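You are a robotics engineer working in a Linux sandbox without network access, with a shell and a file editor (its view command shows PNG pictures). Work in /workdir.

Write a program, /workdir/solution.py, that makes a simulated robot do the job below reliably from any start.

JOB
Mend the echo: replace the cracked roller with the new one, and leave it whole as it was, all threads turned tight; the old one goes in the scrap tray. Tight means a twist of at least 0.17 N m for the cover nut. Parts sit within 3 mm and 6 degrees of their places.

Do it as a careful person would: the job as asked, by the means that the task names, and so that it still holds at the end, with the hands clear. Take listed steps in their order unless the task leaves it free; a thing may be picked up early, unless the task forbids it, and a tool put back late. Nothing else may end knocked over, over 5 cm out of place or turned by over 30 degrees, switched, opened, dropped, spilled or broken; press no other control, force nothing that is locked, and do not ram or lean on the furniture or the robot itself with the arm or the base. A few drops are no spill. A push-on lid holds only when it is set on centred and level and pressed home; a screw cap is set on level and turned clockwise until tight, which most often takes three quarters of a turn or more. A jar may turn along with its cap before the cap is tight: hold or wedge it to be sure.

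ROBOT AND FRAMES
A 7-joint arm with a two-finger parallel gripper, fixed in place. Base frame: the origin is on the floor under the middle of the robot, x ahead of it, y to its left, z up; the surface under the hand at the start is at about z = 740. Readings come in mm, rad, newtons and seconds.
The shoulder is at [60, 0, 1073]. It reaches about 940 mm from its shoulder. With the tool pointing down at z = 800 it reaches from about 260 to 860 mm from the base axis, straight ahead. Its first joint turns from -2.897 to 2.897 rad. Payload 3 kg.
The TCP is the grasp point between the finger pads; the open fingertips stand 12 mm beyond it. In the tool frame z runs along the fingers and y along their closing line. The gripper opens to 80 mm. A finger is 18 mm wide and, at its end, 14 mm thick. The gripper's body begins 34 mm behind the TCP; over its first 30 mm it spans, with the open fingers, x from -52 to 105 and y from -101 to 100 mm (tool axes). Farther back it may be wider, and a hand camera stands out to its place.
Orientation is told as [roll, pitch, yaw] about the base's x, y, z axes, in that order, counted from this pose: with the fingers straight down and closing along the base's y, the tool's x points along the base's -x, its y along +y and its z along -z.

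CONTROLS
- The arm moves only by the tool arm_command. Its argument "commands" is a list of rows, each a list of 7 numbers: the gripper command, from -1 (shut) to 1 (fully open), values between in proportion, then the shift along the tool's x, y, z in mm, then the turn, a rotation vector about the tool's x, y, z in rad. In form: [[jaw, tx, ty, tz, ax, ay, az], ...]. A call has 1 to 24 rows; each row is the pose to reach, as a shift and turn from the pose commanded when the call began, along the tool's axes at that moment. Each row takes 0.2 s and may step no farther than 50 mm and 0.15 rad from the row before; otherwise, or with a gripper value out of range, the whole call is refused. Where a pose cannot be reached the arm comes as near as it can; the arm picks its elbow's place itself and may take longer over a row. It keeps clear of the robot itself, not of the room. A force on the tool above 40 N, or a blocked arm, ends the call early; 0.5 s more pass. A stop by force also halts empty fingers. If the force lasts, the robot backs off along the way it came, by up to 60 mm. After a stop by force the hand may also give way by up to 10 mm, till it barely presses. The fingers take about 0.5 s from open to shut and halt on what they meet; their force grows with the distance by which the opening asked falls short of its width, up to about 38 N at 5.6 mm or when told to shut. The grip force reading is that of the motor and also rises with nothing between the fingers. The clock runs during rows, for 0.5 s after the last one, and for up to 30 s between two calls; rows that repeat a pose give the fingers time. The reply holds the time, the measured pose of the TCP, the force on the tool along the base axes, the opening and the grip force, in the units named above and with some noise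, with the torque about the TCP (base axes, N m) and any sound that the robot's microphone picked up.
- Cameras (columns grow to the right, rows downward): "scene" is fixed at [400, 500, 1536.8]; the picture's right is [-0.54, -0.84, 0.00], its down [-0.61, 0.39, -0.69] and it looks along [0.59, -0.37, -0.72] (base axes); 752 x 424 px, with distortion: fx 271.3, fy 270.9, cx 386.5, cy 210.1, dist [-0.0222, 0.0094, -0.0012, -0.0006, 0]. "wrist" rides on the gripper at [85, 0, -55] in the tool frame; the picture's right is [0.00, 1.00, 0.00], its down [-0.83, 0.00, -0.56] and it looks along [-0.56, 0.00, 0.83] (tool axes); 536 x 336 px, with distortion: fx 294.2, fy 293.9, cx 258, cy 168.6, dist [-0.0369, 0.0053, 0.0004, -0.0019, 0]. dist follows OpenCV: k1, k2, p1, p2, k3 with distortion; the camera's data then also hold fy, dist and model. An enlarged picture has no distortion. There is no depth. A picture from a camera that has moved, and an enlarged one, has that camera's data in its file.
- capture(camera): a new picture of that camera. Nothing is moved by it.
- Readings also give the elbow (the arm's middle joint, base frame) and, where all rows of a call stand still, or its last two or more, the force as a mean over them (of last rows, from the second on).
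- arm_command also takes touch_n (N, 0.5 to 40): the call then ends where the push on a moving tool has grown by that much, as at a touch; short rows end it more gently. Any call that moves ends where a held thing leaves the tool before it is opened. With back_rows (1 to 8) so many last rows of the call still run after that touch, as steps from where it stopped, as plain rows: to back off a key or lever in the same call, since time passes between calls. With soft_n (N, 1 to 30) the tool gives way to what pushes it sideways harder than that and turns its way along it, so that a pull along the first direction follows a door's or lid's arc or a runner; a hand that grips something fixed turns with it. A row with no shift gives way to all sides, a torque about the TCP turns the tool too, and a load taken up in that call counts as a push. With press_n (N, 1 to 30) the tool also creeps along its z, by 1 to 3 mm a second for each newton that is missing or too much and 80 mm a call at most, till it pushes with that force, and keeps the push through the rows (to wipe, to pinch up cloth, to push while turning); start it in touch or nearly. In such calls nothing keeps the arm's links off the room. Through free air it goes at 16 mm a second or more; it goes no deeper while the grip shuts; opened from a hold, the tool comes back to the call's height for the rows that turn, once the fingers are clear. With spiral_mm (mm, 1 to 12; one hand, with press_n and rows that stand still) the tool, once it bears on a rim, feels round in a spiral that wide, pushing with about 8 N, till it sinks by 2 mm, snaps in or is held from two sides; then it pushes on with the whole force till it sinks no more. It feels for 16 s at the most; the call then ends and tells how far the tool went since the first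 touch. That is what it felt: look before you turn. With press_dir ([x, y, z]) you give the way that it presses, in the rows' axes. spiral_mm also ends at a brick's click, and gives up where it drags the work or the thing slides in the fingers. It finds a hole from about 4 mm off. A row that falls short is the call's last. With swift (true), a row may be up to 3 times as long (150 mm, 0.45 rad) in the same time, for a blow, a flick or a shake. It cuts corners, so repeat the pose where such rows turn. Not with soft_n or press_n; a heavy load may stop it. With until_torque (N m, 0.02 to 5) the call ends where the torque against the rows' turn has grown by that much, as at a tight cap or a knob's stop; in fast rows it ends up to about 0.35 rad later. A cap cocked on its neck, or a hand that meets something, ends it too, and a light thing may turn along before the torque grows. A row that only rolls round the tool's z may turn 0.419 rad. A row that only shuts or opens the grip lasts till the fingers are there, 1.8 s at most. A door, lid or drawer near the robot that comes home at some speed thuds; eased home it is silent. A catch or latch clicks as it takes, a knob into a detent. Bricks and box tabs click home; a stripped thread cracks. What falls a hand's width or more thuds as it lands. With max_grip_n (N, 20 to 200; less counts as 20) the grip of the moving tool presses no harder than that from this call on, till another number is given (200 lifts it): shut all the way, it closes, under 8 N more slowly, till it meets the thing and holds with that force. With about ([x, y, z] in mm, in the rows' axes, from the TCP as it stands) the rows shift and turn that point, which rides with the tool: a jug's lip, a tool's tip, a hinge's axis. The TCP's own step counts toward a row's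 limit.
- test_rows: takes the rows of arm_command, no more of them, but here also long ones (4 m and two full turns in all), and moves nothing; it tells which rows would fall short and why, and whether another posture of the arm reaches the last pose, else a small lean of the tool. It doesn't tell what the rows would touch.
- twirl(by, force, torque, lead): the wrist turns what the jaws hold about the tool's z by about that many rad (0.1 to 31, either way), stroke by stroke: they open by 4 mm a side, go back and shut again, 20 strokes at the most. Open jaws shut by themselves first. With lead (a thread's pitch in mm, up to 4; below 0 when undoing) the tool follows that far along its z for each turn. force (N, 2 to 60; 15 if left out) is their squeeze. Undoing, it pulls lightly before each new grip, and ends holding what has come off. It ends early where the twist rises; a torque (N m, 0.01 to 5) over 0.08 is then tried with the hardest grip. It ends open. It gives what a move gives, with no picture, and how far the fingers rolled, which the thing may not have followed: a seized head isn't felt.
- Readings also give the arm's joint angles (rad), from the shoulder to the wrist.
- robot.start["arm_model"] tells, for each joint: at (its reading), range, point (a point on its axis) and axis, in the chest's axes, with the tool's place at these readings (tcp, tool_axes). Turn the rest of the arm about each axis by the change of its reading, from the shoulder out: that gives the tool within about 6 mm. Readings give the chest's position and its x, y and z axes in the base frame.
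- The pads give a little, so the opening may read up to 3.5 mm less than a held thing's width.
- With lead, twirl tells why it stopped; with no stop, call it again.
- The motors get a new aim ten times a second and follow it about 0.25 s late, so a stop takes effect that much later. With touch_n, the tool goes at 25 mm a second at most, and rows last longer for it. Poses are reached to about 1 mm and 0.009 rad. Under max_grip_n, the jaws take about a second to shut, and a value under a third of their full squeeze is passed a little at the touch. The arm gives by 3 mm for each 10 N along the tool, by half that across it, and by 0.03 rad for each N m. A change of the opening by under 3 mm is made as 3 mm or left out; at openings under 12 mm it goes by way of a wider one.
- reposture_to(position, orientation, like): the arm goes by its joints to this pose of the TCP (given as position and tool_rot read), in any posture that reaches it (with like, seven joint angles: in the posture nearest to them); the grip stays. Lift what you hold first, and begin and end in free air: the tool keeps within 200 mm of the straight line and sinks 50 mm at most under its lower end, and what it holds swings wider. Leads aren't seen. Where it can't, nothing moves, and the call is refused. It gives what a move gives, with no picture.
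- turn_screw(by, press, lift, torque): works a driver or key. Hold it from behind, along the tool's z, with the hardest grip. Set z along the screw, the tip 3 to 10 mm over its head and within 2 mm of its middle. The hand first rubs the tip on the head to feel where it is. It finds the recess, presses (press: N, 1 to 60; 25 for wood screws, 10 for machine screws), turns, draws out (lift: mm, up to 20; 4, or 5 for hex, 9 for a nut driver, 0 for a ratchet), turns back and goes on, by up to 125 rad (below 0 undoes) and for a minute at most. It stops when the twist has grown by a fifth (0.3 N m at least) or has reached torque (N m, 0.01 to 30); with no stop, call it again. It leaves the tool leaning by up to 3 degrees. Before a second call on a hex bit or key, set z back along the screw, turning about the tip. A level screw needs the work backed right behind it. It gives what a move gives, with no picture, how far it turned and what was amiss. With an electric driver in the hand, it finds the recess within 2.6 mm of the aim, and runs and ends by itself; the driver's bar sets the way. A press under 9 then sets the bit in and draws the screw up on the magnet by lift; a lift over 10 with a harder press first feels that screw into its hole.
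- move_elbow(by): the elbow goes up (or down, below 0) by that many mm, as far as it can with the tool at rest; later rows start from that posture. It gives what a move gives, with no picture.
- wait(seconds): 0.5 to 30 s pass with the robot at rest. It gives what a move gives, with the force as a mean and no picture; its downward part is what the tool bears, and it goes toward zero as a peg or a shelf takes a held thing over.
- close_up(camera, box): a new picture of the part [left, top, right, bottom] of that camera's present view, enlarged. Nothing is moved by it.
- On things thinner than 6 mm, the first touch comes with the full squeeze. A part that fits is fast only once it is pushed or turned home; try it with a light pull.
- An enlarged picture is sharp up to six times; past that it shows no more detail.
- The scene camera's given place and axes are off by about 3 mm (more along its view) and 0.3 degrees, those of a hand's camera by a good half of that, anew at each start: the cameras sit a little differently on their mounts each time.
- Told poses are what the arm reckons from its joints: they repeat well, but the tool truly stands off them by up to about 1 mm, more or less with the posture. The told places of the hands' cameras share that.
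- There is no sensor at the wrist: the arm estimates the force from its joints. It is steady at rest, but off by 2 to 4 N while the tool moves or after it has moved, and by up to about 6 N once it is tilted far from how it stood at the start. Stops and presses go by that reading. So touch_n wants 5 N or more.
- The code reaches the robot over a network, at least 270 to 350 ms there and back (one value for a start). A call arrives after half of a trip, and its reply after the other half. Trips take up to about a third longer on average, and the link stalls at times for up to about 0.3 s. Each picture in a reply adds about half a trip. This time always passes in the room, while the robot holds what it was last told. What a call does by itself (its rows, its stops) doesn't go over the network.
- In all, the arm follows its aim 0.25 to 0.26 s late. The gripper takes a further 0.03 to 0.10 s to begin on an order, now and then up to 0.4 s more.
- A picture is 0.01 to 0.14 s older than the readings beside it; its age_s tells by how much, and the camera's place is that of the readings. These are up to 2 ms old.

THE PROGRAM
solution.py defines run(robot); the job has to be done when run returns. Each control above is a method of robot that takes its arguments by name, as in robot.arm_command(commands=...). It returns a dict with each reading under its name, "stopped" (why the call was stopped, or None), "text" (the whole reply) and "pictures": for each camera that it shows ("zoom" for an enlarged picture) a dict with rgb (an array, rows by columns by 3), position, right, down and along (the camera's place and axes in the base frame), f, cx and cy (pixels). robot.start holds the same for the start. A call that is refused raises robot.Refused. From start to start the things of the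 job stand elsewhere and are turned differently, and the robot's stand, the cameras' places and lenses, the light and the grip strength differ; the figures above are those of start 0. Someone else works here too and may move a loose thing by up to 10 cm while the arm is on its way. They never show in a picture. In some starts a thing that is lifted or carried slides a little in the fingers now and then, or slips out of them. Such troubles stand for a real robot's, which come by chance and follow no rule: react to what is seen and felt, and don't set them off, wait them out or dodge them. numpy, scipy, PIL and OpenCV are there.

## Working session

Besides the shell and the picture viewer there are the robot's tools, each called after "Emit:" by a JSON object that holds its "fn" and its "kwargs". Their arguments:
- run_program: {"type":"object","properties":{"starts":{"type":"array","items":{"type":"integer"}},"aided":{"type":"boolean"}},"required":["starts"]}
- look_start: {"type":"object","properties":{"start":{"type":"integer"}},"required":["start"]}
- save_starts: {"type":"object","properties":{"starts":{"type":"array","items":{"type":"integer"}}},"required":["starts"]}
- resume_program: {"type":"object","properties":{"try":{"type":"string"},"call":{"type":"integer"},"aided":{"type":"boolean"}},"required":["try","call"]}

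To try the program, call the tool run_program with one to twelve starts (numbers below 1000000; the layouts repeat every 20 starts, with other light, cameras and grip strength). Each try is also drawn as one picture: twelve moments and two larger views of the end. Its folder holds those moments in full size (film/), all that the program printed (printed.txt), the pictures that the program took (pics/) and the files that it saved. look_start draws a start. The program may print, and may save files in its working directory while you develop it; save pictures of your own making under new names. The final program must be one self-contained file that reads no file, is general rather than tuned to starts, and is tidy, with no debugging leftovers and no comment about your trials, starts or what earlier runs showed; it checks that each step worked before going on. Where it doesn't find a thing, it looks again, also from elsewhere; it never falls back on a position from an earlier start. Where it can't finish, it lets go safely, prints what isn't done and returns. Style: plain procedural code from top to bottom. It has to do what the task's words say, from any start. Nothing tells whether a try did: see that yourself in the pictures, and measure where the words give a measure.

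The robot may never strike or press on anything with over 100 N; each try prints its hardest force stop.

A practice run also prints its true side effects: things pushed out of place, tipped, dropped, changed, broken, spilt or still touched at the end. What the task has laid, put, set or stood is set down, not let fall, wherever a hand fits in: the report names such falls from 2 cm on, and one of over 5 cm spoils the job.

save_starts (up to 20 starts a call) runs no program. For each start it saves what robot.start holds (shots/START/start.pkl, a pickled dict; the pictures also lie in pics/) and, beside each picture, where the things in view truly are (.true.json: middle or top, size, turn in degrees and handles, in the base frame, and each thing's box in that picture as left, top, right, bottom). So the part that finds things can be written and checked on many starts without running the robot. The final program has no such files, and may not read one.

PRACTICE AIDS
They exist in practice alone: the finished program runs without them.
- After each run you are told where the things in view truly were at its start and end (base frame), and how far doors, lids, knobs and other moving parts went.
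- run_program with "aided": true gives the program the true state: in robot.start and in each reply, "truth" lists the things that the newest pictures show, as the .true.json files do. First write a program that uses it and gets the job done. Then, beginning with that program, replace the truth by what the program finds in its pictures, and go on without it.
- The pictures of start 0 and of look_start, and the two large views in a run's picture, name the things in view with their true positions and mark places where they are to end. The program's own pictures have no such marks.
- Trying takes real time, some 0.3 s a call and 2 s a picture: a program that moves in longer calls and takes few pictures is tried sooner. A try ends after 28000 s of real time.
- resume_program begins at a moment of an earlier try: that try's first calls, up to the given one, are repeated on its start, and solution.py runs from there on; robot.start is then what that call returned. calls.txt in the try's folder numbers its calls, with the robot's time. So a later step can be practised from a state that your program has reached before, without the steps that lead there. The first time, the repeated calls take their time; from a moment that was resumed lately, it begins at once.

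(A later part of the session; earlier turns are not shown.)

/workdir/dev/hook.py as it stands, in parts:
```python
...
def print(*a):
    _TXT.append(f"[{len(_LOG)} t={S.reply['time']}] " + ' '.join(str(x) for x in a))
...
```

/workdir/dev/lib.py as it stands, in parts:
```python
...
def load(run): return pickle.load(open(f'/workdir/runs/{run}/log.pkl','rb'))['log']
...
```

```bash
cd /workdir && cat src/c_parts.py src/d_plan.py src/e_motion.py
```

```text
# ---------------------------------------------------------------- the table and the loose things

def echo_distance(points, knobs=11.0):
    """Level distance from the echo's body and the knobs on its front; below 0 over it."""
    outside = abs(in_echo_frame(points)[..., :2] + (0, knobs / 2)) - (120, 80 + knobs / 2)
    return np.linalg.norm(np.maximum(outside, 0), axis=-1) + np.minimum(outside.max(-1), 0)


def behind_echo(view, points):
    eye = eye_of(view)
    crossings = [points + (eye - points) * (z - points[..., 2:]) / (eye[2] - points[..., 2:])
                 for z in (TABLE_Z + 25, DECK_Z)]
    return (echo_distance(points) < 0) | (echo_distance(crossings[0]) < 0) | (echo_distance(crossings[1]) < 0)


def colours_at(view, points):
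    """Log colours at a grid of points on the table, and where the view shows them."""
    pixels = project(view, points)
    colours = np.log(sample(cv2.GaussianBlur(view.rgb.astype(np.float32), (0, 0), 1.2), pixels) + 5)
    return colours, shown(view, points, pixels, 4) & ~behind_echo(view, points)


def distance_map(mask):
    return cv2.distanceTransform(np.uint8(mask), cv2.DIST_L2, 5) * CELL


def map_value(values, points):
    cells = np.clip(np.round((np.asarray(points)[..., :2] + MAP_HALF) / CELL).astype(int), 0, len(values) - 1)
    return values[cells[..., 1], cells[..., 0]]


def map_table(views):
    """Map the table by its colour: the bare room round each spot, and where the hand may meet clutter."""
    grid = square_grid((0, 0), MAP_HALF, CELL, TABLE_Z)
    gap = echo_distance(grid)
    layers = [colours_at(view, grid) for view in views]
    near = np.concatenate([(colours[..., 0] - colours[..., 2])[seen & (gap > 25) & (gap < 130)]
                           for colours, seen in layers])
    counts, bounds = np.histogram(near, np.arange(-0.5, 0.7, 0.01))
    tint = bounds[np.argmax(gaussian_filter1d(counts.astype(float), 2))] + 0.005
    bare = np.zeros(gap.shape, bool)
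    clutter = np.float32((reach_of(grid) > 450) & (gap > 30))
    for colours, seen in layers:
        warmth = colours[..., 0] - colours[..., 2] - tint
        plain = seen & (abs(warmth) < 0.07) & (np.linalg.norm(np.gradient(colours[..., 1]), axis=0) < 0.06)
        bare |= plain
        if plain.any():
            light_wood = (colours[..., 0] > np.median(colours[..., 0][plain])) & ~is_red(colours)
            clutter = np.where(seen & (warmth > 0.3), 0.1 * light_wood, clutter)
    bare = cv2.morphologyEx(np.uint8(bare), cv2.MORPH_OPEN, np.ones((5, 5), np.uint8))
    _, labels, stats, _ = cv2.connectedComponentsWithStats(bare, connectivity=4)
    bare = np.isin(labels, [k for k in np.unique(labels[gap < 60]) if k and stats[k, cv2.CC_STAT_AREA] > 400])
    if not bare.any():
        raise Unfinished('no bare table was found')
    hull = cv2.convexHull(np.argwhere(bare)[:, ::-1].astype(np.int32))
    S.room = distance_map(bare)
    S.on_table = distance_map(cv2.fillConvexPoly(np.zeros(gap.shape, np.uint8), hull, 1) == 0) < 25
    S.clutter = cv2.morphologyEx(np.float32(clutter * ~bare), cv2.MORPH_OPEN, np.ones((9, 9), np.uint8))


def is_red(colours):
    red, green, blue = np.moveaxis(colours, -1, 0)
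    return (red - green > 0.42) & (red - green > 1.25 * (green - blue))


def find_tray(view):
    """The red tray's middle and yaw, and whether the view shows all of it; None if it shows none."""
    grid = square_grid(eye_of(view), 600, 3.0, TABLE_Z + 13)
    colours, seen = colours_at(view, grid)
    red = np.uint8(is_red(colours) & seen & map_value(S.on_table, grid))
    red = cv2.morphologyEx(red, cv2.MORPH_CLOSE, np.ones((5, 5), np.uint8))
    best = None
    for contour in cv2.findContours(red, cv2.RETR_EXTERNAL, cv2.CHAIN_APPROX_NONE)[0]:
        middle, sides, angle = cv2.minAreaRect(np.float32(grid[contour[:, 0, 1], contour[:, 0, 0], :2]))
        area = 9 * cv2.contourArea(contour)
        if area > 2500 and max(sides) < 140 and (best is None or area > best.area):
            best = SimpleNamespace(middle=np.array(middle), yaw=np.radians(angle), area=area,
                                   whole=min(sides) > 92 and area > 0.8 * sides[0] * sides[1])
    return best


def round_outline(part, tops, axes, eye):
    """The edges of round parts as seen from eye; tops are the middles of the faces that axes point out of."""
    tops, axes = tops[..., None, :], np.asarray(axes)[..., None, :]
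    sight = eye - tops
    flat = sight - (sight * axes).sum(-1, keepdims=True) * axes
    toward = unit(flat)
    aside = np.cross(axes, toward)
    rows = [(radius, depth, angle, side, 0) for radius, depth, side in part.rings
            for angle in np.arange(24) * np.pi / 12]
    rows += [(part.radius, part.height, angle, 0, 1) for angle in np.linspace(-1.1, 1.1, 11)]
    rows += [(part.radius, depth, angle, 0, 2) for angle in (-1.45, 1.45)
             for depth in np.linspace(0.2, 0.8, 4) * part.height]
    radius, depth, angle, sides, kind = (column[:, None] for column in np.array(rows).T)
    points = tops - depth * axes + radius * (np.cos(angle) * toward + np.sin(angle) * aside)
    tangents = np.where(kind == 2, axes, np.cos(angle) * aside - np.sin(angle) * toward)
    wall = np.clip((np.linalg.norm(flat, axis=-1) - part.radius) / np.linalg.norm(sight, axis=-1) / 0.3, 0, 1)
    return points, tangents, sides[:, 0], np.where(kind[:, 0] == 0, 1.0, wall)


def cover_edges():
    half = [polyline(np.array(corners, float), 3.0, side) for corners, side in (
        ([(80, 13), (80, 25), (73, 25), (73, -25), (80, -25), (80, -13)], -1),
        ([(82, -12), (110, -12), (110, 12), (82, 12)], -1))]
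    half.append(polyline(np.array([(70.0, 25.0), (-70.0, 25.0)]), 8.0, 0))
    points, tangents, sides = (np.concatenate(column) for column in zip(*half))
    return np.vstack([points, -points]), np.vstack([tangents, -tangents]), np.tile(sides, 2)


COVER_EDGES = cover_edges()


def cover_outline(tops, axes, eye):
    """The edges of covers whose top's middle is at tops and whose own axes are the columns of axes."""
    points, tangents, sides = COVER_EDGES
    points = tops[..., None, :] + points @ np.swapaxes(axes, -1, -2)
    tangents = np.broadcast_to(tangents @ np.swapaxes(axes, -1, -2), points.shape)
    up = axes[..., None, :, 2]
    facing = ((eye - points) * np.cross(tangents, up)).sum(-1) > 0
    return points - 3.0 * (facing & (sides != 0))[..., None] * up, tangents, sides, np.ones(points.shape[:-1])


def outline_of(part, tops, axes, view):
    if part is COVER:
        return cover_outline(tops, axes, eye_of(view))
    return round_outline(part, tops, axes[..., 2], eye_of(view))


def best_match(view, part, tops, all_axes, step):
    """The score, top and axes of the likeliest of all the given poses, which lie step apart."""
    tops = tops.reshape(-1, 3)
    tops = tops[shown(view, tops, project(view, tops))]
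    if not len(tops):
        return 0.0, None, None
    scale = view.focal[0] / np.median(np.linalg.norm(tops - eye_of(view), axis=-1))
    slopes = gradient(view.grey, max(0.9, 0.45 * step * scale))
    best = 0.0, None, None
    for axes in all_axes:
        for some in np.array_split(tops, len(tops) // 3000 + 1):
            scores = edge_support(view, slopes, outline_of(part, some, axes, view))
            if scores.max() > best[0]:
                best = scores.max(), some[np.argmax(scores)], axes
    return best


# ---------------------------------------------------------------- room for the hand

HAND_BODY = np.array([(x, y, -34.0) for x in np.linspace(-52, 105, 14) for y in np.linspace(-101, 101, 9)])


def new_item(name, part, top=None, yaw=0.0):
    return SimpleNamespace(name=name, part=part, top=top, axes=turn_z(yaw), spot=None)


def yaw_of(axes):
    return np.arctan2(axes[1, 0], axes[0, 0])


def wrist_turn(yaw, point):
    """A tool yaw counted from the arm's direction, within the last joint's range."""
    return wrap(yaw - azimuth(np.asarray(point).T) - 0.785) + 0.785


def item_distance(points, part, top, axes):
    """Level distance from a part that lies at top."""
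    offset = (points - top) * [1, 1, 0]
    if part is not COVER:
        return np.linalg.norm(offset, axis=-1) - part.radius
    return np.linalg.norm(np.maximum(abs(offset @ axes)[..., :2] - (110, 25), 0), axis=-1)


def loose_distance(points, but):
    """Level distance from the tray and from the other parts on the table, and from the spots kept for them."""
    outside = abs((points - at_height(S.tray.middle, 0.0)) @ turn_z(S.tray.yaw))[..., :2] - 50
    distance = np.linalg.norm(np.maximum(outside, 0), axis=-1)
    for item in S.items:
        if item is not but and item.top[2] < DECK_Z:
            distance = np.minimum(distance, item_distance(points, item.part, item.top, item.axes))
        elif item is not but and item.spot is not None:
            distance = np.minimum(distance, item_distance(points, item.part, item.spot[0], turn_z(item.spot[1])))
    return distance


def echo_clearance(points):
    gap, z = echo_distance(points, knobs=0), points[..., 2]
    return np.min([np.maximum(echo_distance(points), z - (DECK_Z - 20)), np.maximum(gap, z - DECK_Z),
                   np.maximum(gap + 10, z - NUT.seat)], axis=0)


def hand_cost(tcps, yaw, pitch=0.0):
    """How bad it is to have the hand's body at each of these places; 100 or more means a collision."""
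    body = tcps[:, None] + HAND_BODY @ tool_axes(yaw, pitch).T
    clearance = np.minimum(echo_clearance(body).min(-1), body[..., 2].min(-1) - TABLE_Z)
    turn = wrist_turn(yaw, tcps)
    return (100 * (clearance < 3) + np.maximum(0, 18 - clearance) + 60 * map_value(S.clutter, body).mean(-1)
            + 100 * (abs(turn - 0.785) > 2.45) + 1.5 * abs(turn - 0.4) + 60 * abs(pitch))


def finger_points(tcps, yaw, opening):
    tips = np.array([(x, side * (opening / 2 + y), 0.0) for x in (-9, 9) for y in (2, 9, 18) for side in (-1, 1)])
    return tcps[:, None] + tips @ tool_axes(yaw).T


def choose_spot(item):
    """A bare spot on the table where the part can be set down and taken again: its top there and the tool's yaw."""
    part = item.part
    tops = square_grid(S.echo, 480, 12.0, TABLE_Z + part.height).reshape(-1, 3)
    tops = tops[(map_value(S.room, tops) > part.radius + 8) & (reach_of(tops) > 320) & (reach_of(tops) < 770)]
    best = np.inf, None, None
    for yaw in np.arange(0, 2 * np.pi, np.pi / 12):
        spine = tops[:, None] + np.linspace(-90, 90, 10)[:, None] * heading(yaw) * (part is COVER)
        fingers = finger_points(tops, yaw, part.width + 14)
        room = np.minimum(map_value(S.room, spine), loose_distance(spine, item) - 10).min(-1) - part.radius
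        finger_room = np.minimum(map_value(S.room, fingers) + 10, loose_distance(fingers, item)).min(-1)
        cost = (hand_cost(tops + part.grip * UP, yaw) + 100 * (room < 2) + 100 * (finger_room < 4)
                + 0.5 * np.maximum(0, 40 - room) + 0.02 * np.linalg.norm(tops - item.top, axis=-1)
                + 0.08 * np.maximum(0, abs(reach_of(tops) - 540) - 150))
        if len(cost) and cost.min() < best[0]:
            best = cost.min(), tops[np.argmin(cost)], yaw
    if best[0] >= 100:
        raise Unfinished(f'there is no room on the table for the {item.name}')
    return best[1:]


def choose_grasp(item):
    """The tool's yaw and lean for taking a part where it lies."""
    tcp = (item.top + item.part.grip * UP)[None]
    yaws = yaw_of(item.axes) + np.arange(0, 2 * np.pi, np.pi if item.part is COVER else np.pi / 36)
    options = []
    for yaw in yaws:
        fingers = finger_points(tcp, yaw, item.part.width + 14)
        room = np.minimum(loose_distance(fingers, item), echo_clearance(fingers - 12 * UP)).min()
        for pitch in (0.0, 0.2, -0.2, 0.35, -0.35, 0.5, -0.5):
            options.append((hand_cost(tcp, yaw, pitch)[0] + 4 * max(0, 12 - room), yaw, pitch))
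    return min(options)[1:]


# ---------------------------------------------------------------- the arm

def read(reply):
    S.position, S.angles = np.array(reply['position'], float), np.array(reply['tool_rot'], float)
    S.axes = Rotation.from_euler('xyz', S.angles).as_matrix() @ FINGERS_DOWN
    S.opening = reply['gripper_width']
    return reply


def jaw_for(opening):
    return float(np.clip(opening / 40 - 1, -1, 1))


def send(rows, **options):
    """Run rows and keep track of the pose that is commanded. Tells whether they ran to their end."""
    S.reply = read(S.robot.arm_command(commands=[[float(value) for value in row] for row in rows], **options))
    S.jaw = rows[-1][0]
    done = not S.reply['stopped'] and 'out of reach' not in S.reply['text']
    if done and 'press_n' not in options:
        S.aim = S.aim + S.aim_axes @ rows[-1][1:4]
        S.aim_axes = S.aim_axes @ Rotation.from_rotvec(rows[-1][4:7]).as_matrix()
    else:
        S.aim, S.aim_axes = S.position, S.axes
    return done


def move(target, yaw=None, pitch=None, opening=None, step=40.0, **options):
    """Go to a pose in a straight line, turning the way that the wrist allows. Tells whether it got there."""
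    jaw = S.jaw if opening is None else jaw_for(opening)
    while True:
        angles = Rotation.from_matrix(S.aim_axes @ FINGERS_DOWN).as_euler('xyz')
        turn = np.array([-angles[0], 0.0 if pitch is None else pitch - angles[1], 0.0])
        if yaw is not None:
            turn[2] = (wrist_turn(yaw, target) - wrist_turn(angles[2], S.aim)
                       + wrap(azimuth(target) - azimuth(S.aim)))
        shift = S.aim_axes.T @ (target - S.aim)
        count = int(max(1, np.ceil(np.linalg.norm(shift) / step), np.ceil(np.linalg.norm(turn) / 0.14)))
        rows = []
        for share in np.arange(1, min(count, 20) + 1) / count:
            axes = Rotation.from_euler('xyz', angles + share * turn).as_matrix() @ FINGERS_DOWN
            rows.append([jaw, *(share * shift), *Rotation.from_matrix(S.aim_axes.T @ axes).as_rotvec()])
        done = send(rows, **options)
        if count <= 20 or not done:
            return done


def rise(z, **options):
    return move(at_height(S.aim, z), **options)


def travel(target, yaw, pitch=0.0, opening=None, z=TRAVEL_Z):
    """Go up, over and down to a pose."""
    z = max(z, target[2]) + 70 * abs(pitch)
    step = 40.0 if S.held is None else 28.0
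    return ((S.aim[2] > z - 5 or rise(z, step=step))
            and move(at_height(target, z), yaw, pitch, opening, step)
            and (target[2] > z - 0.5 or move(target, yaw, pitch, step=step)))


def steer(target, yaw, pitch=0.0, **options):
    """A short move that also takes out what the arm now stands off its commanded pose."""
    return move(target + (S.aim - S.position) * [1, 1, 0], yaw + wrap(yaw_of(S.aim_axes) - yaw_of(S.axes)), pitch,
                **options)


def set_grip(opening, **options):
    return send([[jaw_for(opening), 0, 0, 0, 0, 0, 0]], **options)


def look():
    return view_of(S.robot.capture(camera='wrist')['pictures']['wrist'])


def look_closely(point, zoom):
    """An enlarged picture round a point."""
    known = S.first_view
    middle = project(known, known.position + known.axes @ S.axes.T @ (point - S.position))
    size = np.array(known.grey.shape[::-1])
    corner = np.clip(middle - size / zoom / 2, 0, size - size / zoom)
    box = [int(value) for value in (*corner, *(corner + size / zoom))]
    return view_of(S.robot.close_up(camera='wrist', box=box)['pictures']['zoom'])
```

```bash
cd /workdir && cat src/f_job.py; cat dev/build.sh dev/hook.py dev/lib.py dev/calls.py
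```

```text
# ---------------------------------------------------------------- looking for things

def survey(angle, reach=490.0):
    travel(at_height(SHOULDER + reach * heading(angle)[:2], 1070.0), angle, 0.33, 80)
    return look()


def find_echo(scene):
    """Find the echo, measure it and the hand camera's mounting, and return the views from high up."""
    hint = azimuth(deck_candidates([scene, S.first_view], 1)[0])
    for middle in (hint, azimuth(S.position), hint + 1.0, hint - 1.0):
        views = [survey(middle + side) for side in (-0.4, 0.0, 0.4)]
        pose, share = find_deck(views)
        if share > 0.6:
            break
    else:
        raise Unfinished('the echo was not found')
    S.echo = face_front(views, pose)
    for yaw, z, back in ((S.echo[2] + np.pi / 2, 980, 50), (azimuth(pose) + 2.35, 910, 50),
                         (azimuth(pose) + 0.8, 910, 40), (azimuth(pose) - 0.8, 910, 50)):
        travel(at_height(pose, z) - back * heading(yaw), yaw)
        views.append(look())
    share = calibrate(views)
    print('calibrated', S.echo, S.mount, share)
    if share < 0.55:
        raise Unfinished('the echo could not be measured')
    return views[:4]


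def check_echo(view):
    """Measure the echo anew in a view from nearby."""
    pose, share, found = fit_edges([view], deck_outline, S.echo, (2, 2, 0.02), (8, 4, 2))
    print('  echo', (pose - S.echo) * [1, 1, 57.3], round(share, 2), found)
    if share > 0.4 and found > 30:
        S.echo = pose


def measure(view, item, half):
    """Look for a part within half (mm) of where it was, and note its exact place. Returns the match's score."""
    part = item.part
    turns = np.arange(-0.06, 0.07, 0.015) if part is COVER else [0.0]
    score, top, axes = best_match(view, part, square_grid(item.top, half, 1.0, item.top[2]),
                                  [turn_z(turn) @ item.axes for turn in turns], 1.0)
    if top is None:
        return 0.0
    pixel = view.focal[0] / np.linalg.norm(top - eye_of(view))

    def placed(numbers, view):
        return outline_of(part, top + at_height(numbers, 0.0), turn_z(numbers[2]) @ axes, view)

    numbers, share, _ = fit_edges([view], placed, (0, 0, 0), (1, 1, 0.02), (max(3, round(1.2 * pixel)), max(2, round(0.5 * pixel))))
    print('  measure', item.name, round(score, 2), round(share, 2), top + at_height(numbers, 0.0) - item.top, numbers)
    if score > 0.45:
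        item.top, item.axes = top + at_height(numbers, 0.0), turn_z(numbers[2]) @ axes
    return score


def find_new_roller(views):
    tops = square_grid(S.echo, 600, 2.5, TABLE_Z + ROLLER.height).reshape(-1, 3)
    tops = tops[map_value(S.on_table, tops) & (map_value(S.room, tops) < 1) & (echo_distance(tops) > 10)]
    score, top, _ = max((best_match(view, ROLLER, tops, [np.eye(3)], 2.5) for view in views), key=lambda m: m[0])
    if score < 0.65:
        raise Unfinished('the new roller was not found')
    return top


# ---------------------------------------------------------------- taking and setting down

def holds(part):
    return abs(S.opening - part.width) < 3 and S.reply['grasp_force'] > 5


def close_on(item):
    set_grip(0, max_grip_n=item.part.squeeze)
    if not holds(item.part):
        raise Unfinished(f'no hold on {item.name} {S.opening}')
    S.held = item
    S.held_top, S.held_axes = S.axes.T @ (item.top - S.position) * [1, 0, 1], S.axes.T @ item.axes


def let_go(opening):
    item, S.held = S.held, None
    item.top, item.axes = S.position + S.axes @ S.held_top, S.axes @ S.held_axes
    set_grip(opening)


def lower_onto(item, yaw, pitch=0.0):
    """Bring the open fingers down round a part."""
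    tcp = item.top + (item.part.grip + 4 * abs(pitch)) * UP
    return (steer(tcp + 18 * UP, yaw, pitch, touch_n=10) and steer(tcp, yaw, pitch, touch_n=8))


def pick_up(item):
    part = item.part
    yaw, pitch = choose_grasp(item)
    print('pick', item.name, item.top, round(wrist_turn(yaw, item.top), 2), pitch)
    if not travel(item.top + (125 if part is COVER else 72) * UP, yaw, pitch, part.width + 14):
        raise Unfinished('travel')
    view = look()
    if part is not COVER:
        view = look_closely(item.top - 5 * UP, 2.5)
    if measure(view, item, 8) < 0.45:
        raise Unfinished('not seen')
    if part is COVER:
        yaw += wrap(2 * (yaw_of(item.axes) - yaw)) / 2
    if not lower_onto(item, yaw, pitch):
        raise Unfinished('lower')
    close_on(item)
    inspect_held(item)
    return pitch


def inspect_held(item):
    if item.part is COVER:
        look()
    else:
        look_closely(S.position + S.axes @ (S.held_top + [0, 0, 5]), 3)


def pose_for(top, yaw, pitch=0.0):
    """Where the TCP has to be for the held part's top to be at top."""
    return top - tool_axes(yaw, pitch) @ S.held_top


def set_down(top, yaw, pitch=0.0):
    item = S.held
    tcp = pose_for(top, yaw, pitch)
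    if not travel(tcp + 45 * UP, yaw, pitch):
        raise Unfinished('travel')
    move(tcp - 4 * UP, touch_n=6)
    print('  set down', item.name, S.position - tcp)
    let_go(item.part.width + 12)
    item.top[2] = top[2]
    rise(TRAVEL_Z)


def park(item, pitch=0.0):
    top, yaw = item.spot or choose_spot(item)
    set_down(top, yaw, pitch)
    item.spot = None


# ---------------------------------------------------------------- the steps of the job

def stroke(sense, sink=0.0, **options):
    """Shut the fingers on a nut and turn it half a turn; sense 1 tightens."""
    turns = [[-1, 0, 0, sink, 0, 0, sense * np.pi * k / 8] for k in (1, 2, 3, 4, 5, 6, 7, 8, 8)]
    sinking = [[-1, 0, 0, sink, 0, 0, 0]] if sink else []
    return send([[-1, 0, 0, 0, 0, 0, 0]] + sinking + turns, max_grip_n=200, **options)


def swing_back(tcp, yaw):
    """Let go of the nut and turn back to the start of a stroke."""
    jaw = jaw_for(NUT.width + 9)
    now = yaw_of(S.aim_axes @ FINGERS_DOWN)
    turn = wrist_turn(now, tcp) - wrist_turn(yaw, tcp)
    count = int(np.ceil(abs(turn) / 0.4))
    rows = [[jaw, 0, 0, 0, 0, 0, turn * k / count] for k in range(count + 1)]
    level = Rotation.from_matrix(S.aim_axes.T @ tool_axes(yaw)).as_rotvec()
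    return send(rows + [[jaw, *(S.aim_axes.T @ (tcp - S.aim)), *level]])


def is_fast():
    """Whether the gripped nut holds against a light pull."""
    start = S.aim
    if move(start + 5 * UP, touch_n=7):
        return False
    return True


def take_nut_off(item, stud):
    yaw = azimuth(item.top) + 0.3 - np.pi / 2
    travel(on_echo(stud, 915), yaw, 0.0, NUT.width + 12)
    view = look()
    check_echo(view)
    item.top = on_echo(stud, NUT.seat)
    measure(view, item, 3)
    item.top = on_echo(stud, NUT.seat)
    if not lower_onto(item, yaw):
        raise Unfinished('lower')
    for count in range(1, 31):
        stroke(-1)
        item.top = on_echo(stud, NUT.seat + min(5.0, 0.4 * count))
        if count >= 12:
            S.held, S.held_top, S.held_axes = item, S.axes.T @ (item.top - S.position) * [0, 0, 1], FINGERS_DOWN
            if not is_fast():
                break
            S.held = None
        swing_back(item.top, yaw)
    print('nut off after', count)
    rise(TRAVEL_Z)
    inspect_held(item)
    park(item)


def cover_yaw():
    return min((S.echo[2], S.echo[2] + np.pi), key=lambda yaw: abs(wrist_turn(yaw, S.echo) - 0.6))


def take_off(item, place, yaw):
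    part = item.part
    travel(on_echo(place, part.seat + 72), yaw, 0.0, part.width + 10)
    view = look()
    check_echo(view)
    item.top = on_echo(place, part.seat)
    if part is not COVER:
        view = look_closely(item.top - 5 * UP, 2.5)
    measure(view, item, 3)
    item.top, item.axes = on_echo(place, part.seat), turn_z(yaw)
    if not lower_onto(item, yaw):
        raise Unfinished('lower')
    close_on(item)
    rise(S.aim[2] + part.tip - part.seat + 5, step=6)
    rise(TRAVEL_Z)
    if not holds(part):
        raise Unfinished('lost')
    inspect_held(item)


def tray_pose():
    """Where and how the hand best lowers the roller into the tray."""
    options = []
    for yaw in S.tray.yaw + np.arange(0, 2 * np.pi, np.pi / 24):
        tops = square_grid(S.tray.middle, 24, 6.0, TABLE_Z + 4 + ROLLER.height).reshape(-1, 3)
        inside = at_height(S.tray.middle, 0.0)
        points = finger_points(tops, yaw, ROLLER.width + 4)
        room = np.minimum(45 - abs((points - inside) @ turn_z(S.tray.yaw))[..., :2].max((-1, -2)),
                          45 - ROLLER.radius - abs((tops - inside) @ turn_z(S.tray.yaw))[..., :2].max(-1))
        cost = hand_cost(tops, yaw) + 100 * (room < 2) + 2 * np.maximum(0, 10 - room) + 0.05 * np.linalg.norm((tops - inside)[:, :2], axis=-1)
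        options.append((cost.min(), yaw, *tops[np.argmin(cost)]))
    best = min(options)
    print('tray', best)
    return np.array(best[2:]), best[1]


def scrap(item):
    top, yaw = tray_pose()
    travel(at_height(S.tray.middle, TRAVEL_Z + 10), yaw)
    tray = find_tray(look())
    print('  tray', tray, S.tray)
    if tray is None or not tray.whole:
        raise Unfinished('tray')
    S.tray = tray
    set_down(*tray_pose())


def put_on(item, place, yaw):
    part = item.part
    travel(pose_for(on_echo(place, part.tip + 10), yaw), yaw)
    check_echo(look())
    if part is not COVER:
        inspect_held(item)
    else:
        yaw += wrap(2 * (S.echo[2] - yaw)) / 2
    steer(pose_for(on_echo(place, part.tip + 6), yaw), yaw)
    steer(pose_for(on_echo(place, part.tip + 2.5), yaw), yaw)
    print('  over', item.name, S.position - pose_for(on_echo(place, part.tip + 2.5), yaw), wrap(S.angles[2] - yaw), S.angles[:2])
    seat = pose_for(on_echo(place, part.seat + (5 if part is NUT else 0)), yaw)
    steer(seat - 3 * UP, yaw, touch_n=6)
    print('  touch', S.position - seat)
    if S.position[2] > seat[2] + 2 or part is CAP:
        send([[-1, 0, 0, 0, 0, 0, 0]] * 4, press_n=12 if part is CAP else 8, spiral_mm=4)
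        print('  spiral', S.position - seat, S.reply['text'][-300:])
    if S.position[2] > seat[2] + 2:
        raise Unfinished('not on')


def twist():
    return -np.mean([read(S.robot.wait(seconds=0.5))['moment'][2] for _ in range(4)])


def screw_on(item, stud):
    yaw = azimuth(on_echo(stud, 0)) + 0.3 + np.pi / 2
    put_on(item, stud, yaw)
    S.held = None
    for count in range(1, 17):
        done = stroke(1, 1.0 if count < 3 else 0.0)
        print('  stroke', count, S.reply['moment'], S.reply['wrist_force'], round(twist(), 2) if count > 10 else '')
        swing_back(on_echo(stud, max(NUT.seat, NUT.seat + 5 - 0.4 * count)), yaw)
        if count > 10:
            print('     free', round(twist(), 2))
    item.top = on_echo(stud, NUT.seat)
    rise(915)
    look()


def mend(scene):
    views = find_echo(scene)
    map_table(views)
    S.tray = max((tray for tray in map(find_tray, views) if tray), key=lambda tray: (tray.whole, tray.area))
    nuts = [new_item('cover nut', NUT, on_echo(stud, NUT.seat)) for stud in STUDS]
    cover = new_item('head cover', COVER, on_echo(COVER_MIDDLE, COVER.seat), cover_yaw())
    cap = new_item('roller cap', CAP, on_echo(SPINDLE, CAP.seat))
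    old = new_item('cracked roller', ROLLER, on_echo(SPINDLE, ROLLER.seat))
    new = new_item('new roller', ROLLER, find_new_roller(views))
    S.items = [cover, *nuts, cap, old, new]
    for item in (cover, *nuts, cap):
        item.spot = choose_spot(item)
    facing = S.echo[2] + np.pi / 2
    for nut, stud in zip(nuts, STUDS):
        take_nut_off(nut, stud)
    take_off(cover, COVER_MIDDLE, cover_yaw())
    park(cover)
    take_off(cap, SPINDLE, facing)
    park(cap)
    take_off(old, SPINDLE, facing)
    scrap(old)
    pitch = pick_up(new)
    if pitch:
        park(new, pitch)
        pick_up(new)
    put_on(new, SPINDLE, facing)
    let_go(40)
    pick_up(cap)
    put_on(cap, SPINDLE, facing)
    let_go(30)
    pick_up(cover)
    put_on(cover, COVER_MIDDLE, cover_yaw())
    let_go(62)
    for nut, stud in zip(nuts, STUDS):
        pick_up(nut)
        screw_on(nut, stud)
    travel(at_height(S.echo, 1000), facing)
    look()


def run(robot):
    S.robot, S.held, S.mount = robot, None, np.zeros(6)
    S.reply = read(robot.start)
    S.aim, S.aim_axes, S.jaw = S.position, S.axes, jaw_for(S.opening)
    S.first_view = view_of(robot.start['pictures']['wrist'])
    try:
        mend(view_of(robot.start['pictures']['scene'], on_hand=False))
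    except Unfinished as reason:
        print('Not done:', reason)
        look()
#!/bin/sh
cd /workdir; cat src/[a-z]_*.py > dev/core.py
if [ "$1" = final ]; then cp dev/core.py solution.py; else cat dev/core.py dev/hook.py > solution.py; fi
python3 -c "import ast;ast.parse(open('/workdir/solution.py').read())"; wc -l solution.py


# ======== development hook ========
import pickle as _pickle, builtins as _b, sys as _sys, traceback as _tb
np.set_printoptions(precision=2, suppress=True, linewidth=200)
_LOG, _TXT = [], []
def print(*a):
    _TXT.append(f"[{len(_LOG)} t={S.reply['time']}] " + ' '.join(str(x) for x in a))
class _Spy:
    def __init__(self, robot): self._r = robot; self.start = robot.start; self.Refused = robot.Refused
    def __getattr__(self, name):
        def call(**kw):
            r = getattr(self._r, name)(**kw)
            f = _sys._getframe(1); stack = []
            while f and f.f_code.co_name != 'run': stack.append(f.f_code.co_name); f = f.f_back
            e = dict(name=name, kw=kw, reply=dict(r), stack=stack[::-1])
            if name in ('capture', 'close_up'):
                e['state'] = dict(position=S.position, axes=S.axes, opening=S.opening, mount=np.array(S.mount), echo=getattr(S, 'echo', None),
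                    held=getattr(S.held, 'name', None), held_top=getattr(S, 'held_top', None), held_axes=getattr(S, 'held_axes', None),
                    items=[(i.name, np.array(i.top), np.array(i.axes)) for i in getattr(S, 'items', [])])
            _LOG.append(e)
            if r.get('stopped') and 'touch' not in str(r['stopped']) or r.get('heard') or 'out of reach' in r.get('text', ''):
                print('   !!', '>'.join(stack[::-1][1:]), str(r.get('stopped'))[:110], r.get('heard'), r.get('position'), 'REACH' * ('out of reach' in r['text']))
            return r
        return call
_run = run
def run(robot):
    try:
        _run(_Spy(robot))
    except Exception:
        _TXT.append(_tb.format_exc())
    open('log.txt', 'w').write('\n'.join(_TXT) + '\n')
    _pickle.dump(dict(log=_LOG, start=robot.start), open('log.pkl', 'wb'))
    _b.print(_TXT[-1][-300:] if _TXT else '')
import sys,pickle,time,json,glob,numpy as np
exec(open('/workdir/dev/core.py').read())
sys.path.insert(0,'/workdir/dev'); from vis import grid as tile
np.set_printoptions(precision=2,suppress=True,linewidth=220)
def load(run): return pickle.load(open(f'/workdir/runs/{run}/log.pkl','rb'))['log']
def restore(e):
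    s=e['state']; S.position,S.axes,S.opening,S.mount,S.echo=s['position'],s['axes'],s['opening'],s['mount'],s['echo']
    S.held_top,S.held_axes=s['held_top'],s['held_axes']
    return view_of(next(iter(e['reply']['pictures'].values())))
def pics(log,*names):
    return [(i,e) for i,e in enumerate(log) if 'state' in e and all(n in e['stack'] for n in names)]
def draw(view,outline,k=1,im=None,col=(0,255,0)):
    if im is None: im=cv2.resize((255*(view.rgb/255.)**.7).astype(np.uint8),None,fx=k,fy=k,interpolation=cv2.INTER_CUBIC if k>1 else cv2.INTER_AREA)
    if outline is not None:
        for p,w in zip(project(view,outline[0]),outline[3]):
            if w>0 and abs(p).max()<5000: cv2.circle(im,tuple(((p+.5)*k).astype(int)),1,col,-1)
    return im
def label(im,t): cv2.putText(im,str(t),(3,14),0,0.5,(255,255,0),1); return im
def save(L,cols,f='/workdir/pics/a.png'): cv2.imwrite(f,tile(L,cols)[:,:,::-1])
def truth(e,name): return [t for t in e['reply'].get('truth',[]) if name in t['name']]
import pickle,sys,numpy as np
np.set_printoptions(precision=2,suppress=True,linewidth=220)
d=pickle.load(open(f'runs/{sys.argv[1]}/log.pkl','rb'))['log']
a,b=int(sys.argv[2]),int(sys.argv[3]); key=sys.argv[4] if len(sys.argv)>4 else None
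for i in range(a,min(b,len(d))):
    e=d[i]; r=e['reply']
    if e['name']=='wait': continue
    t=[(t.get('centre'),t.get('yaw'),t.get('tilt')) for t in r.get('truth',[]) if key and key in t['name']]
    if 'position' in r: print(i+1,e['stack'][-3:-1],r['time'],r['position'],r['tool_rot'],'F',r['wrist_force'],'Mz',r['moment'][2],'w',r['gripper_width'],r['grasp_force'],np.array(r['joint angles']) if not key else '',str(r['stopped'] or '')[:18],r.get('heard') or '',*t)
    else: print(i+1,e['name'],*t)
```

```bash
cd /workdir && ls runs | tail; cat runs/016_start22/log.txt | grep -v '!!' | head -120; python3 dev/calls.py 016_start22 30 45 nut | cut -c1-330
```

```text
015_start29
015_start30
015_start32
015_start35
015_start37
015_start39
016_start22
016_start23
016_start37
016_start39
[19 t=32.5] calibrated [623.56 157.99  -0.77] [ 1.38 -0.33 -2.79 -0.   -0.    0.  ] 0.8827646544181977
[22 t=40.4]   echo [ 0.01  0.04 -0.02] 0.9 111
[22 t=40.4]   measure cover nut 0.74 0.66 [ 0.06 -0.16  0.  ] [ 0.06 -0.16  0.  ]
[48 t=117.2] nut off after 12
[53 t=126.1]   set down cover nut [ 0.54  0.21 -0.4 ]
[58 t=135.6]   echo [-0.41  0.15  0.16] 0.91 74
[58 t=135.6]   measure cover nut 0.76 0.76 [ 0.3  -0.12  0.  ] [ 0.3  -0.12  0.  ]
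[87 t=223.2] nut off after 13
[92 t=232.6]   set down cover nut [-2.96  2.51 -0.7 ]
[97 t=240.7]   echo [ 2.27 -2.81 -0.  ] 0.81 90
[97 t=240.7]   measure head cover 0.76 0.7 [-2.3   2.55  0.  ] [-0.3  -0.45  0.  ]
[107 t=261.5]   set down head cover [-0.37 -0.18 -0.2 ]
[112 t=268.7]   echo [-2.61  2.57  0.  ] 0.89 114
[113 t=268.7]   measure roller cap 0.72 0.6 [-0.05 -0.29  0.  ] [-0.05 -0.29  0.  ]
[122 t=285.9]   set down roller cap [1.16 0.23 0.1 ]
[127 t=292.0]   echo [ 0.07  0.02 -0.04] 0.8 99
[128 t=292.0]   measure cracked roller 0.82 0.64 [ 0.   -0.23  0.  ] [ 0.   -0.23  0.  ]
[134 t=302.0] tray (np.float64(4.53300889913634), np.float64(2.356194490192345), np.float64(792.8294677734375), np.float64(38.328880310058594), np.float64(758.0))
[137 t=306.9]   tray namespace(middle=array([794.75,  31.2 ]), yaw=np.float64(0.7853981633974483), area=11556.0, whole=True) namespace(middle=array([804.83,  26.33]), yaw=np.float64(0.7853981633974483), area=10998.0, whole=True)
[137 t=306.9] tray (np.float64(4.080155734023518), np.float64(2.356194490192345), np.float64(794.7544555664062), np.float64(31.201656341552734), np.float64(758.0))
[140 t=313.4]   set down cracked roller [-0.9  -2.15 -0.3 ]
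[142 t=316.4] pick new roller [503.56  97.99 754.  ] 0.57 -0.35
[147 t=322.1]   measure new roller 0.94 0.75 [-0.34  1.03  0.  ] [-0.34  0.03  0.  ]
[155 t=339.7]   set down new roller [ 0.23  1.58 -0.1 ]
[157 t=342.8] pick new roller [383.13 207.55 754.  ] -0.13 0.0
[161 t=345.8]   measure new roller 0.96 0.71 [0.23 0.18 0.  ] [0.23 0.18 0.  ]
[169 t=359.4]   echo [ 0.14 -0.34 -0.12] 0.83 62
[172 t=362.5]   over new roller [ 0.26  0.95 -1.5 ] -0.004860866227321292 [0.01 0.  ]
[173 t=364.8]   touch [-0.34 -0.05 -0.1 ]
[174 t=366.1] pick roller cap [420.72 134.23 752.  ] 0.17 0.0
[179 t=371.1]   measure roller cap 0.89 0.64 [0.18 0.27 0.  ] [0.18 0.27 0.  ]
[187 t=384.1]   echo [-0.28  0.29 -0.02] 0.87 60
[190 t=387.3]   over roller cap [-0.19 -0.41 -0.3 ] -0.005860866227321182 [0. 0.]
[191 t=388.9]   touch [ 0.51 -0.31  0.8 ]
[192 t=393.8]   spiral [ 0.71 -0.01 -0.3 ]  of: [3.316, -2.793]
the tool went since the first touch: [0.4, 0.1, -0.8]
chest position: [-0.0, -0.2, 1073.0]
chest axes: [[1.0, 0.0, 0.0], [0.0, 1.0, 0.0], [0.0, 0.0, 1.0]]
heard: snap
stopped in row 4: it sank and bears again, or is held from two sides; the commanded pose is now the measured one
[193 t=394.9] pick head cover [503.16 -22.19 760.  ] -0.72 0.0
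[196 t=399.5]   measure head cover 0.71 0.67 [ 1.68 -2.18  0.  ] [-0.32 -0.18 -0.  ]
[205 t=417.9]   echo [-0.1  -0.17 -0.47] 0.62 43
[207 t=420.7]   over head cover [ 0.6   0.06 -0.3 ] -0.0009424258411927511 [0. 0.]
[208 t=422.5]   touch [ 0.2  -0.04  0.5 ]
[209 t=423.7] pick cover nut [516.1 434.2 755. ] 0.37 0.0
[214 t=430.4]   measure cover nut 0.77 0.6 [-0.62  0.38  0.  ] [ 0.38  0.38 -0.  ]
[222 t=443.5]   echo [0.29 0.07 0.61] 0.89 72
[225 t=446.6]   over cover nut [ 0.2  -0.04  0.2 ] -0.0019113460215751665 [-0. -0.]
[226 t=448.2]   touch [ 0.7   0.06 -0.4 ]
[227 t=451.2]   stroke 1 [0.13, 0.13, 0.08] [3.5, -3.7, -2.6] 
[229 t=457.7]   stroke 2 [0.06, 0.08, 0.01] [5.4, -2.9, 0.8] 
[231 t=464.2]   stroke 3 [0.27, 0.14, 0.0] [3.0, -4.9, -1.6] 
[233 t=470.5]   stroke 4 [0.18, 0.2, 0.02] [4.8, -5.3, -0.9] 
[235 t=476.4]   stroke 5 [0.1, 0.16, 0.09] [4.4, -4.9, -1.4] 
[237 t=482.9]   stroke 6 [0.17, -0.01, 0.04] [2.9, -4.0, -0.1] 
[239 t=489.5]   stroke 7 [0.31, 0.1, 0.07] [4.0, -6.3, -0.1] 
[241 t=496.0]   stroke 8 [0.1, 0.0, 0.02] [3.2, -4.1, -1.4] 
[243 t=502.3]   stroke 9 [0.24, 0.23, 0.09] [6.3, -2.7, -1.6] 
[245 t=508.9]   stroke 10 [0.41, -0.09, 0.0] [2.8, -6.6, -1.1] 
[251 t=515.4]   stroke 11 [0.24, 0.1, 0.1] [4.4, -5.6, 0.2] -0.12
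[256 t=524.4]      free -0.02
[261 t=532.8]   stroke 12 [0.25, 0.09, -0.02] [3.8, -5.5, -2.2] 0.02
[266 t=541.7]      free 0.09
[271 t=550.1]   stroke 13 [0.17, 0.03, 0.21] [3.4, -0.9, 0.1] -0.24
[276 t=558.4]      free -0.09
[281 t=566.8]   stroke 14 [0.19, 0.17, 0.28] [-0.7, -3.2, -0.2] -0.28
[286 t=575.1]      free -0.09
[291 t=583.5]   stroke 15 [0.04, 0.45, 0.23] [3.0, -0.3, -2.2] -0.08
[296 t=591.8]      free -0.12
[301 t=600.2]   stroke 16 [0.08, 0.36, 0.28] [-1.6, -1.0, 1.2] -0.21
[306 t=609.1]      free -0.16
[308 t=615.7] pick cover nut [ 680.6 -103.5  755. ] 0.41 0.0
[312 t=621.4]   measure cover nut 0.78 0.55 [1.86 0.71 0.  ] [-0.14 -0.29 -0.  ]
[320 t=635.0]   echo [-0.6  -0.3   0.17] 1.0 71
[323 t=638.1]   over cover nut [-0.06 -0.18  0.4 ] 0.0043684934232279815 [-0.  0.]
[324 t=639.7]   touch [ 0.24  0.02 -0.2 ]
[325 t=642.8]   stroke 1 [0.31, 0.13, 0.22] [-1.6, -0.7, 2.9] 
[327 t=649.6]   stroke 2 [0.38, 0.02, 0.07] [3.3, -5.6, -1.1] 
[329 t=655.5]   stroke 3 [0.19, 0.15, 0.01] [0.0, -3.9, -0.9] 
[331 t=661.6]   stroke 4 [0.35, 0.06, 0.17] [2.6, -5.2, -1.0] 
[333 t=667.4]   stroke 5 [0.27, 0.28, -0.01] [5.5, -5.4, -0.7] 
[335 t=674.0]   stroke 6 [0.17, 0.15, 0.02] [1.1, -3.7, -1.6] 
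[337 t=680.2]   stroke 7 [0.22, 0.17, 0.09] [1.0, -4.5, -0.9] 
[339 t=686.7]   stroke 8 [0.32, 0.25, 0.19] [1.1, -5.4, -2.0] 
[341 t=692.9]   stroke 9 [0.13, 0.19, -0.01] [4.5, -4.3, -1.0] 
[343 t=699.2]   stroke 10 [0.18, -0.13, 0.11] [2.3, -5.5, -0.4] 
[349 t=706.0]   stroke 11 [0.16, 0.17, 0.09] [4.3, -4.9, -0.3] -0.1
[354 t=714.8]      free 0.01
[359 t=723.1]   stroke 12 [0.22, 0.14, 0.08] [3.2, -6.1, -2.3] -0.07
[364 t=732.0]      free 0.02
[369 t=740.4]   stroke 13 [0.33, 0.01, 0.1] [-3.5, -3.5, -0.6] 0.08
[374 t=748.8]      free -0.0
[379 t=757.3]   stroke 14 [0.18, 0.2, 0.11] [-1.7, -3.0, -0.5] -0.04
[384 t=765.5]      free -0.09
[389 t=774.0]   stroke 15 [0.12, 0.18, 0.18] [-1.5, -2.4, -2.1] -0.11
[394 t=782.6]      free -0.05
[399 t=791.0]   stroke 16 [0.23, 0.14, 0.16] [-2.6, -2.4, 0.5] -0.0
[404 t=799.1]      free 0.05
31 ['take_nut_off', 'stroke'] 66.4 [536.1, 208.1, 852.3] [0.002, -0.002, 2.292] F [-0.7, -3.4, 0.6] Mz 0.05 w 22.9 43.1    ([536.0, 208.0, 845.0], -42.0, 0) ([677.0, 72.0, 844.0], -44.0, 0)
32 ['take_nut_off', 'swing_back'] 69.4 [535.8, 208.5, 852.3] [0.002, -0.002, -0.857] F [-1.0, -2.5, -2.6] Mz 0.06 w 31.9 0.1    ([536.0, 208.0, 845.0], -42.0, 0) ([677.0, 72.0, 844.0], -44.0, 0)
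33 ['take_nut_off', 'stroke'] 72.9 [536.1, 208.1, 853.0] [0.0, -0.003, 2.288] F [-0.3, -3.9, 0.5] Mz 0.05 w 22.6 43.0    ([536.0, 208.0, 846.0], 138.0, 0) ([677.0, 72.0, 844.0], -44.0, 0)
34 ['take_nut_off', 'swing_back'] 76.0 [536.0, 208.8, 853.1] [0.003, 0.002, -0.857] F [1.6, 1.3, -1.5] Mz 0.02 w 31.6 0.0    ([536.0, 208.0, 846.0], 138.0, 0) ([677.0, 72.0, 844.0], -44.0, 0)
35 ['take_nut_off', 'stroke'] 79.1 [536.0, 207.7, 853.5] [0.002, 0.002, 2.29] F [-0.6, -3.6, 1.8] Mz 0.08 w 22.6 42.7    ([536.0, 208.0, 846.0], -41.0, 0) ([677.0, 72.0, 844.0], -44.0, 0)
36 ['take_nut_off', 'swing_back'] 81.9 [535.8, 208.9, 853.1] [0.0, 0.002, -0.864] F [0.8, -1.7, 0.0] Mz 0.19 w 32.7 0.0    ([536.0, 208.0, 846.0], -41.0, 0) ([677.0, 72.0, 844.0], -44.0, 0)
37 ['take_nut_off', 'stroke'] 84.9 [536.4, 207.6, 853.5] [0.0, 0.0, 2.287] F [3.0, -3.5, 0.3] Mz 0.09 w 22.8 42.5    ([536.0, 208.0, 846.0], 140.0, 0) ([677.0, 72.0, 844.0], -44.0, 0)
38 ['take_nut_off', 'swing_back'] 88.4 [535.8, 209.0, 854.3] [0.002, 0.0, -0.864] F [0.6, 0.3, -0.7] Mz 0.07 w 31.8 0.0    ([536.0, 208.0, 846.0], 141.0, 0) ([677.0, 72.0, 844.0], -44.0, 0)
39 ['take_nut_off', 'stroke'] 91.4 [536.1, 207.9, 854.9] [0.0, 0.003, 2.291] F [2.4, -5.3, 2.1] Mz 0.03 w 22.6 42.1    ([536.0, 208.0, 847.0], -38.0, 0) ([677.0, 72.0, 844.0], -44.0, 0)
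40 ['take_nut_off', 'swing_back'] 94.5 [535.8, 208.6, 854.6] [0.0, 0.005, -0.859] F [1.2, -1.7, 0.4] Mz 0.01 w 32.5 0.1    ([536.0, 208.0, 847.0], -38.0, 0) ([677.0, 72.0, 844.0], -44.0, 0)
41 ['take_nut_off', 'stroke'] 97.5 [535.9, 208.0, 855.0] [0.0, 0.004, 2.287] F [0.3, -5.4, 1.0] Mz 0.03 w 22.6 42.8    ([536.0, 208.0, 847.0], 142.0, 0) ([677.0, 72.0, 844.0], -44.0, 0)
42 ['take_nut_off', 'swing_back'] 100.8 [535.7, 208.3, 855.1] [0.0, 0.0, -0.859] F [0.7, -0.2, 0.7] Mz 0.09 w 32.5 0.0    ([536.0, 208.0, 847.0], 143.0, 0) ([677.0, 72.0, 844.0], -44.0, 0)
43 ['take_nut_off', 'stroke'] 103.8 [535.6, 208.2, 855.4] [-0.002, 0.0, 2.286] F [0.6, -2.2, 1.8] Mz 0.09 w 22.6 43.1    ([536.0, 208.0, 848.0], -37.0, 0) ([677.0, 72.0, 844.0], -44.0, 0)
44 ['take_nut_off', 'swing_back'] 106.9 [535.7, 208.5, 855.0] [0.002, 0.0, -0.859] F [0.0, -1.5, -0.3] Mz 0.1 w 32.5 0.0    ([536.0, 208.0, 848.0], -37.0, 0) ([677.0, 72.0, 844.0], -44.0, 0)
45 ['take_nut_off', 'stroke'] 110.0 [536.0, 208.1, 855.7] [0.003, 0.0, 2.283] F [0.3, -2.6, -1.3] Mz 0.08 w 22.5 42.5    ([536.0, 208.0, 848.0], 143.0, 0) ([677.0, 72.0, 844.0], -44.0, 0)
```

```bash
cd /workdir && python3 - <<'E'
import pickle
d=pickle.load(open('runs/016_start22/log.pkl','rb'))
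log=d['log']
print(len(log))
for i in (20,21,22,23,24,25):
    e=log[i]; print(i,e['name'],list(e['reply'].keys()), list(e['reply'].get('pictures',{}).keys()))
e=log[25]
print(e['reply']['text'])
for t in e['reply']['truth']: print(t)
E
ls runs/016_start22; cat runs/016_start22/printed.txt | tail -40
```

```text
409
20 arm_command ['stopped', 'text', 'time', 'position', 'tool_rot', 'wrist_force', 'moment', 'gripper_width', 'grasp_force', 'joint angles', 'elbow', "joints allow a turn about the tool's z of", 'chest position', 'chest axes', 'truth', 'pictures'] []
21 capture ['stopped', 'text', 'taken', 'truth', 'pictures'] ['wrist']
22 arm_command ['stopped', 'text', 'time', 'position', 'tool_rot', 'wrist_force', 'moment', 'gripper_width', 'grasp_force', 'joint angles', 'elbow', "joints allow a turn about the tool's z of", 'chest position', 'chest axes', 'truth', 'pictures'] []
23 arm_command ['stopped', 'text', 'time', 'position', 'tool_rot', 'wrist_force', 'moment', 'gripper_width', 'grasp_force', 'joint angles', 'elbow', "joints allow a turn about the tool's z of", 'chest position', 'chest axes', 'truth', 'pictures'] []
24 arm_command ['stopped', 'text', 'time', 'position', 'tool_rot', 'wrist_force', 'moment', 'gripper_width', 'grasp_force', 'joint angles', 'elbow', "joints allow a turn about the tool's z of", 'chest position', 'chest axes', 'truth', 'pictures'] []
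25 arm_command ['stopped', 'text', 'time', 'position', 'tool_rot', 'wrist_force', 'moment', 'gripper_width', 'grasp_force', 'joint angles', 'elbow', "joints allow a turn about the tool's z of", 'chest position', 'chest axes', 'truth', 'pictures'] []
time: 51.0
position: [536.0, 208.9, 852.1]
tool_rot: [0.002, 0.002, -0.859]
wrist_force: [0.5, -1.2, 0.4]
moment: [0.13, 0.11, 0.05]
gripper_width: 31.8
grasp_force: 0.0
joint angles: [0.449, 0.291, -0.033, 2.332, 0.024, 0.517, 1.253]
elbow: [214.0, 71.0, 1352.0]
joints allow a turn about the tool's z of: [1.571, -5.585]
chest position: [-0.0, -0.2, 1073.0]
chest axes: [[1.0, 0.0, 0.0], [0.0, 1.0, 0.0], [0.0, 0.0, 1.0]]
{'name': 'tape echo', 'centre': [620.0, 154.0, 794.0], 'size': [240.0, 171.0, 107.0], 'yaw': -44.0, 'tilt': 0, 'foot_top_z': [740.0, 847.0]}
{'name': 'new roller', 'centre': [504.0, 99.0, 747.0], 'size': [31.0, 31.0, 14.0], 'yaw': -32.0, 'tilt': 0, 'foot_top_z': [740.0, 754.0]}
{'name': 'head cover', 'centre': [607.0, 140.0, 826.0], 'size': [220.0, 50.0, 20.0], 'yaw': -44.0, 'tilt': 0, 'foot_top_z': [816.0, 836.0]}
{'name': 'cover nut', 'centre': [536.0, 208.0, 844.0], 'size': [24.0, 24.0, 15.0], 'yaw': 136.0, 'tilt': 0, 'foot_top_z': [837.0, 852.0]}
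{'name': 'cover nut', 'centre': [677.0, 72.0, 844.0], 'size': [24.0, 24.0, 15.0], 'yaw': -44.0, 'tilt': 0, 'foot_top_z': [836.0, 851.0]}
{'name': 'scrap tray', 'top': [799.0, 28.0, 744.0], 'size': [90.0, 90.0], 'yaw': -45.0}
{'name': 'caddy', 'centre': [293.0, 363.0, 766.0], 'size': [228.0, 276.0, 52.0], 'yaw': -45.0, 'tilt': 0, 'foot_top_z': [740.0, 792.0]}
{'name': 'echo leaflet', 'centre': [854.0, 318.0, 873.0], 'size': [420.0, 193.0, 265.0], 'yaw': -35.0, 'tilt': 0, 'foot_top_z': [740.0, 1005.0]}
{'name': 'scrap tray', 'centre': [799.0, 28.0, 753.0], 'size': [100.0, 100.0, 26.0], 'yaw': -45.0, 'tilt': 0, 'foot_top_z': [740.0, 766.0]}
calls.txt
film
film.png
log.pkl
log.txt
pics
printed.txt
solution.py
[404 t=799.1]      free 0.05
```

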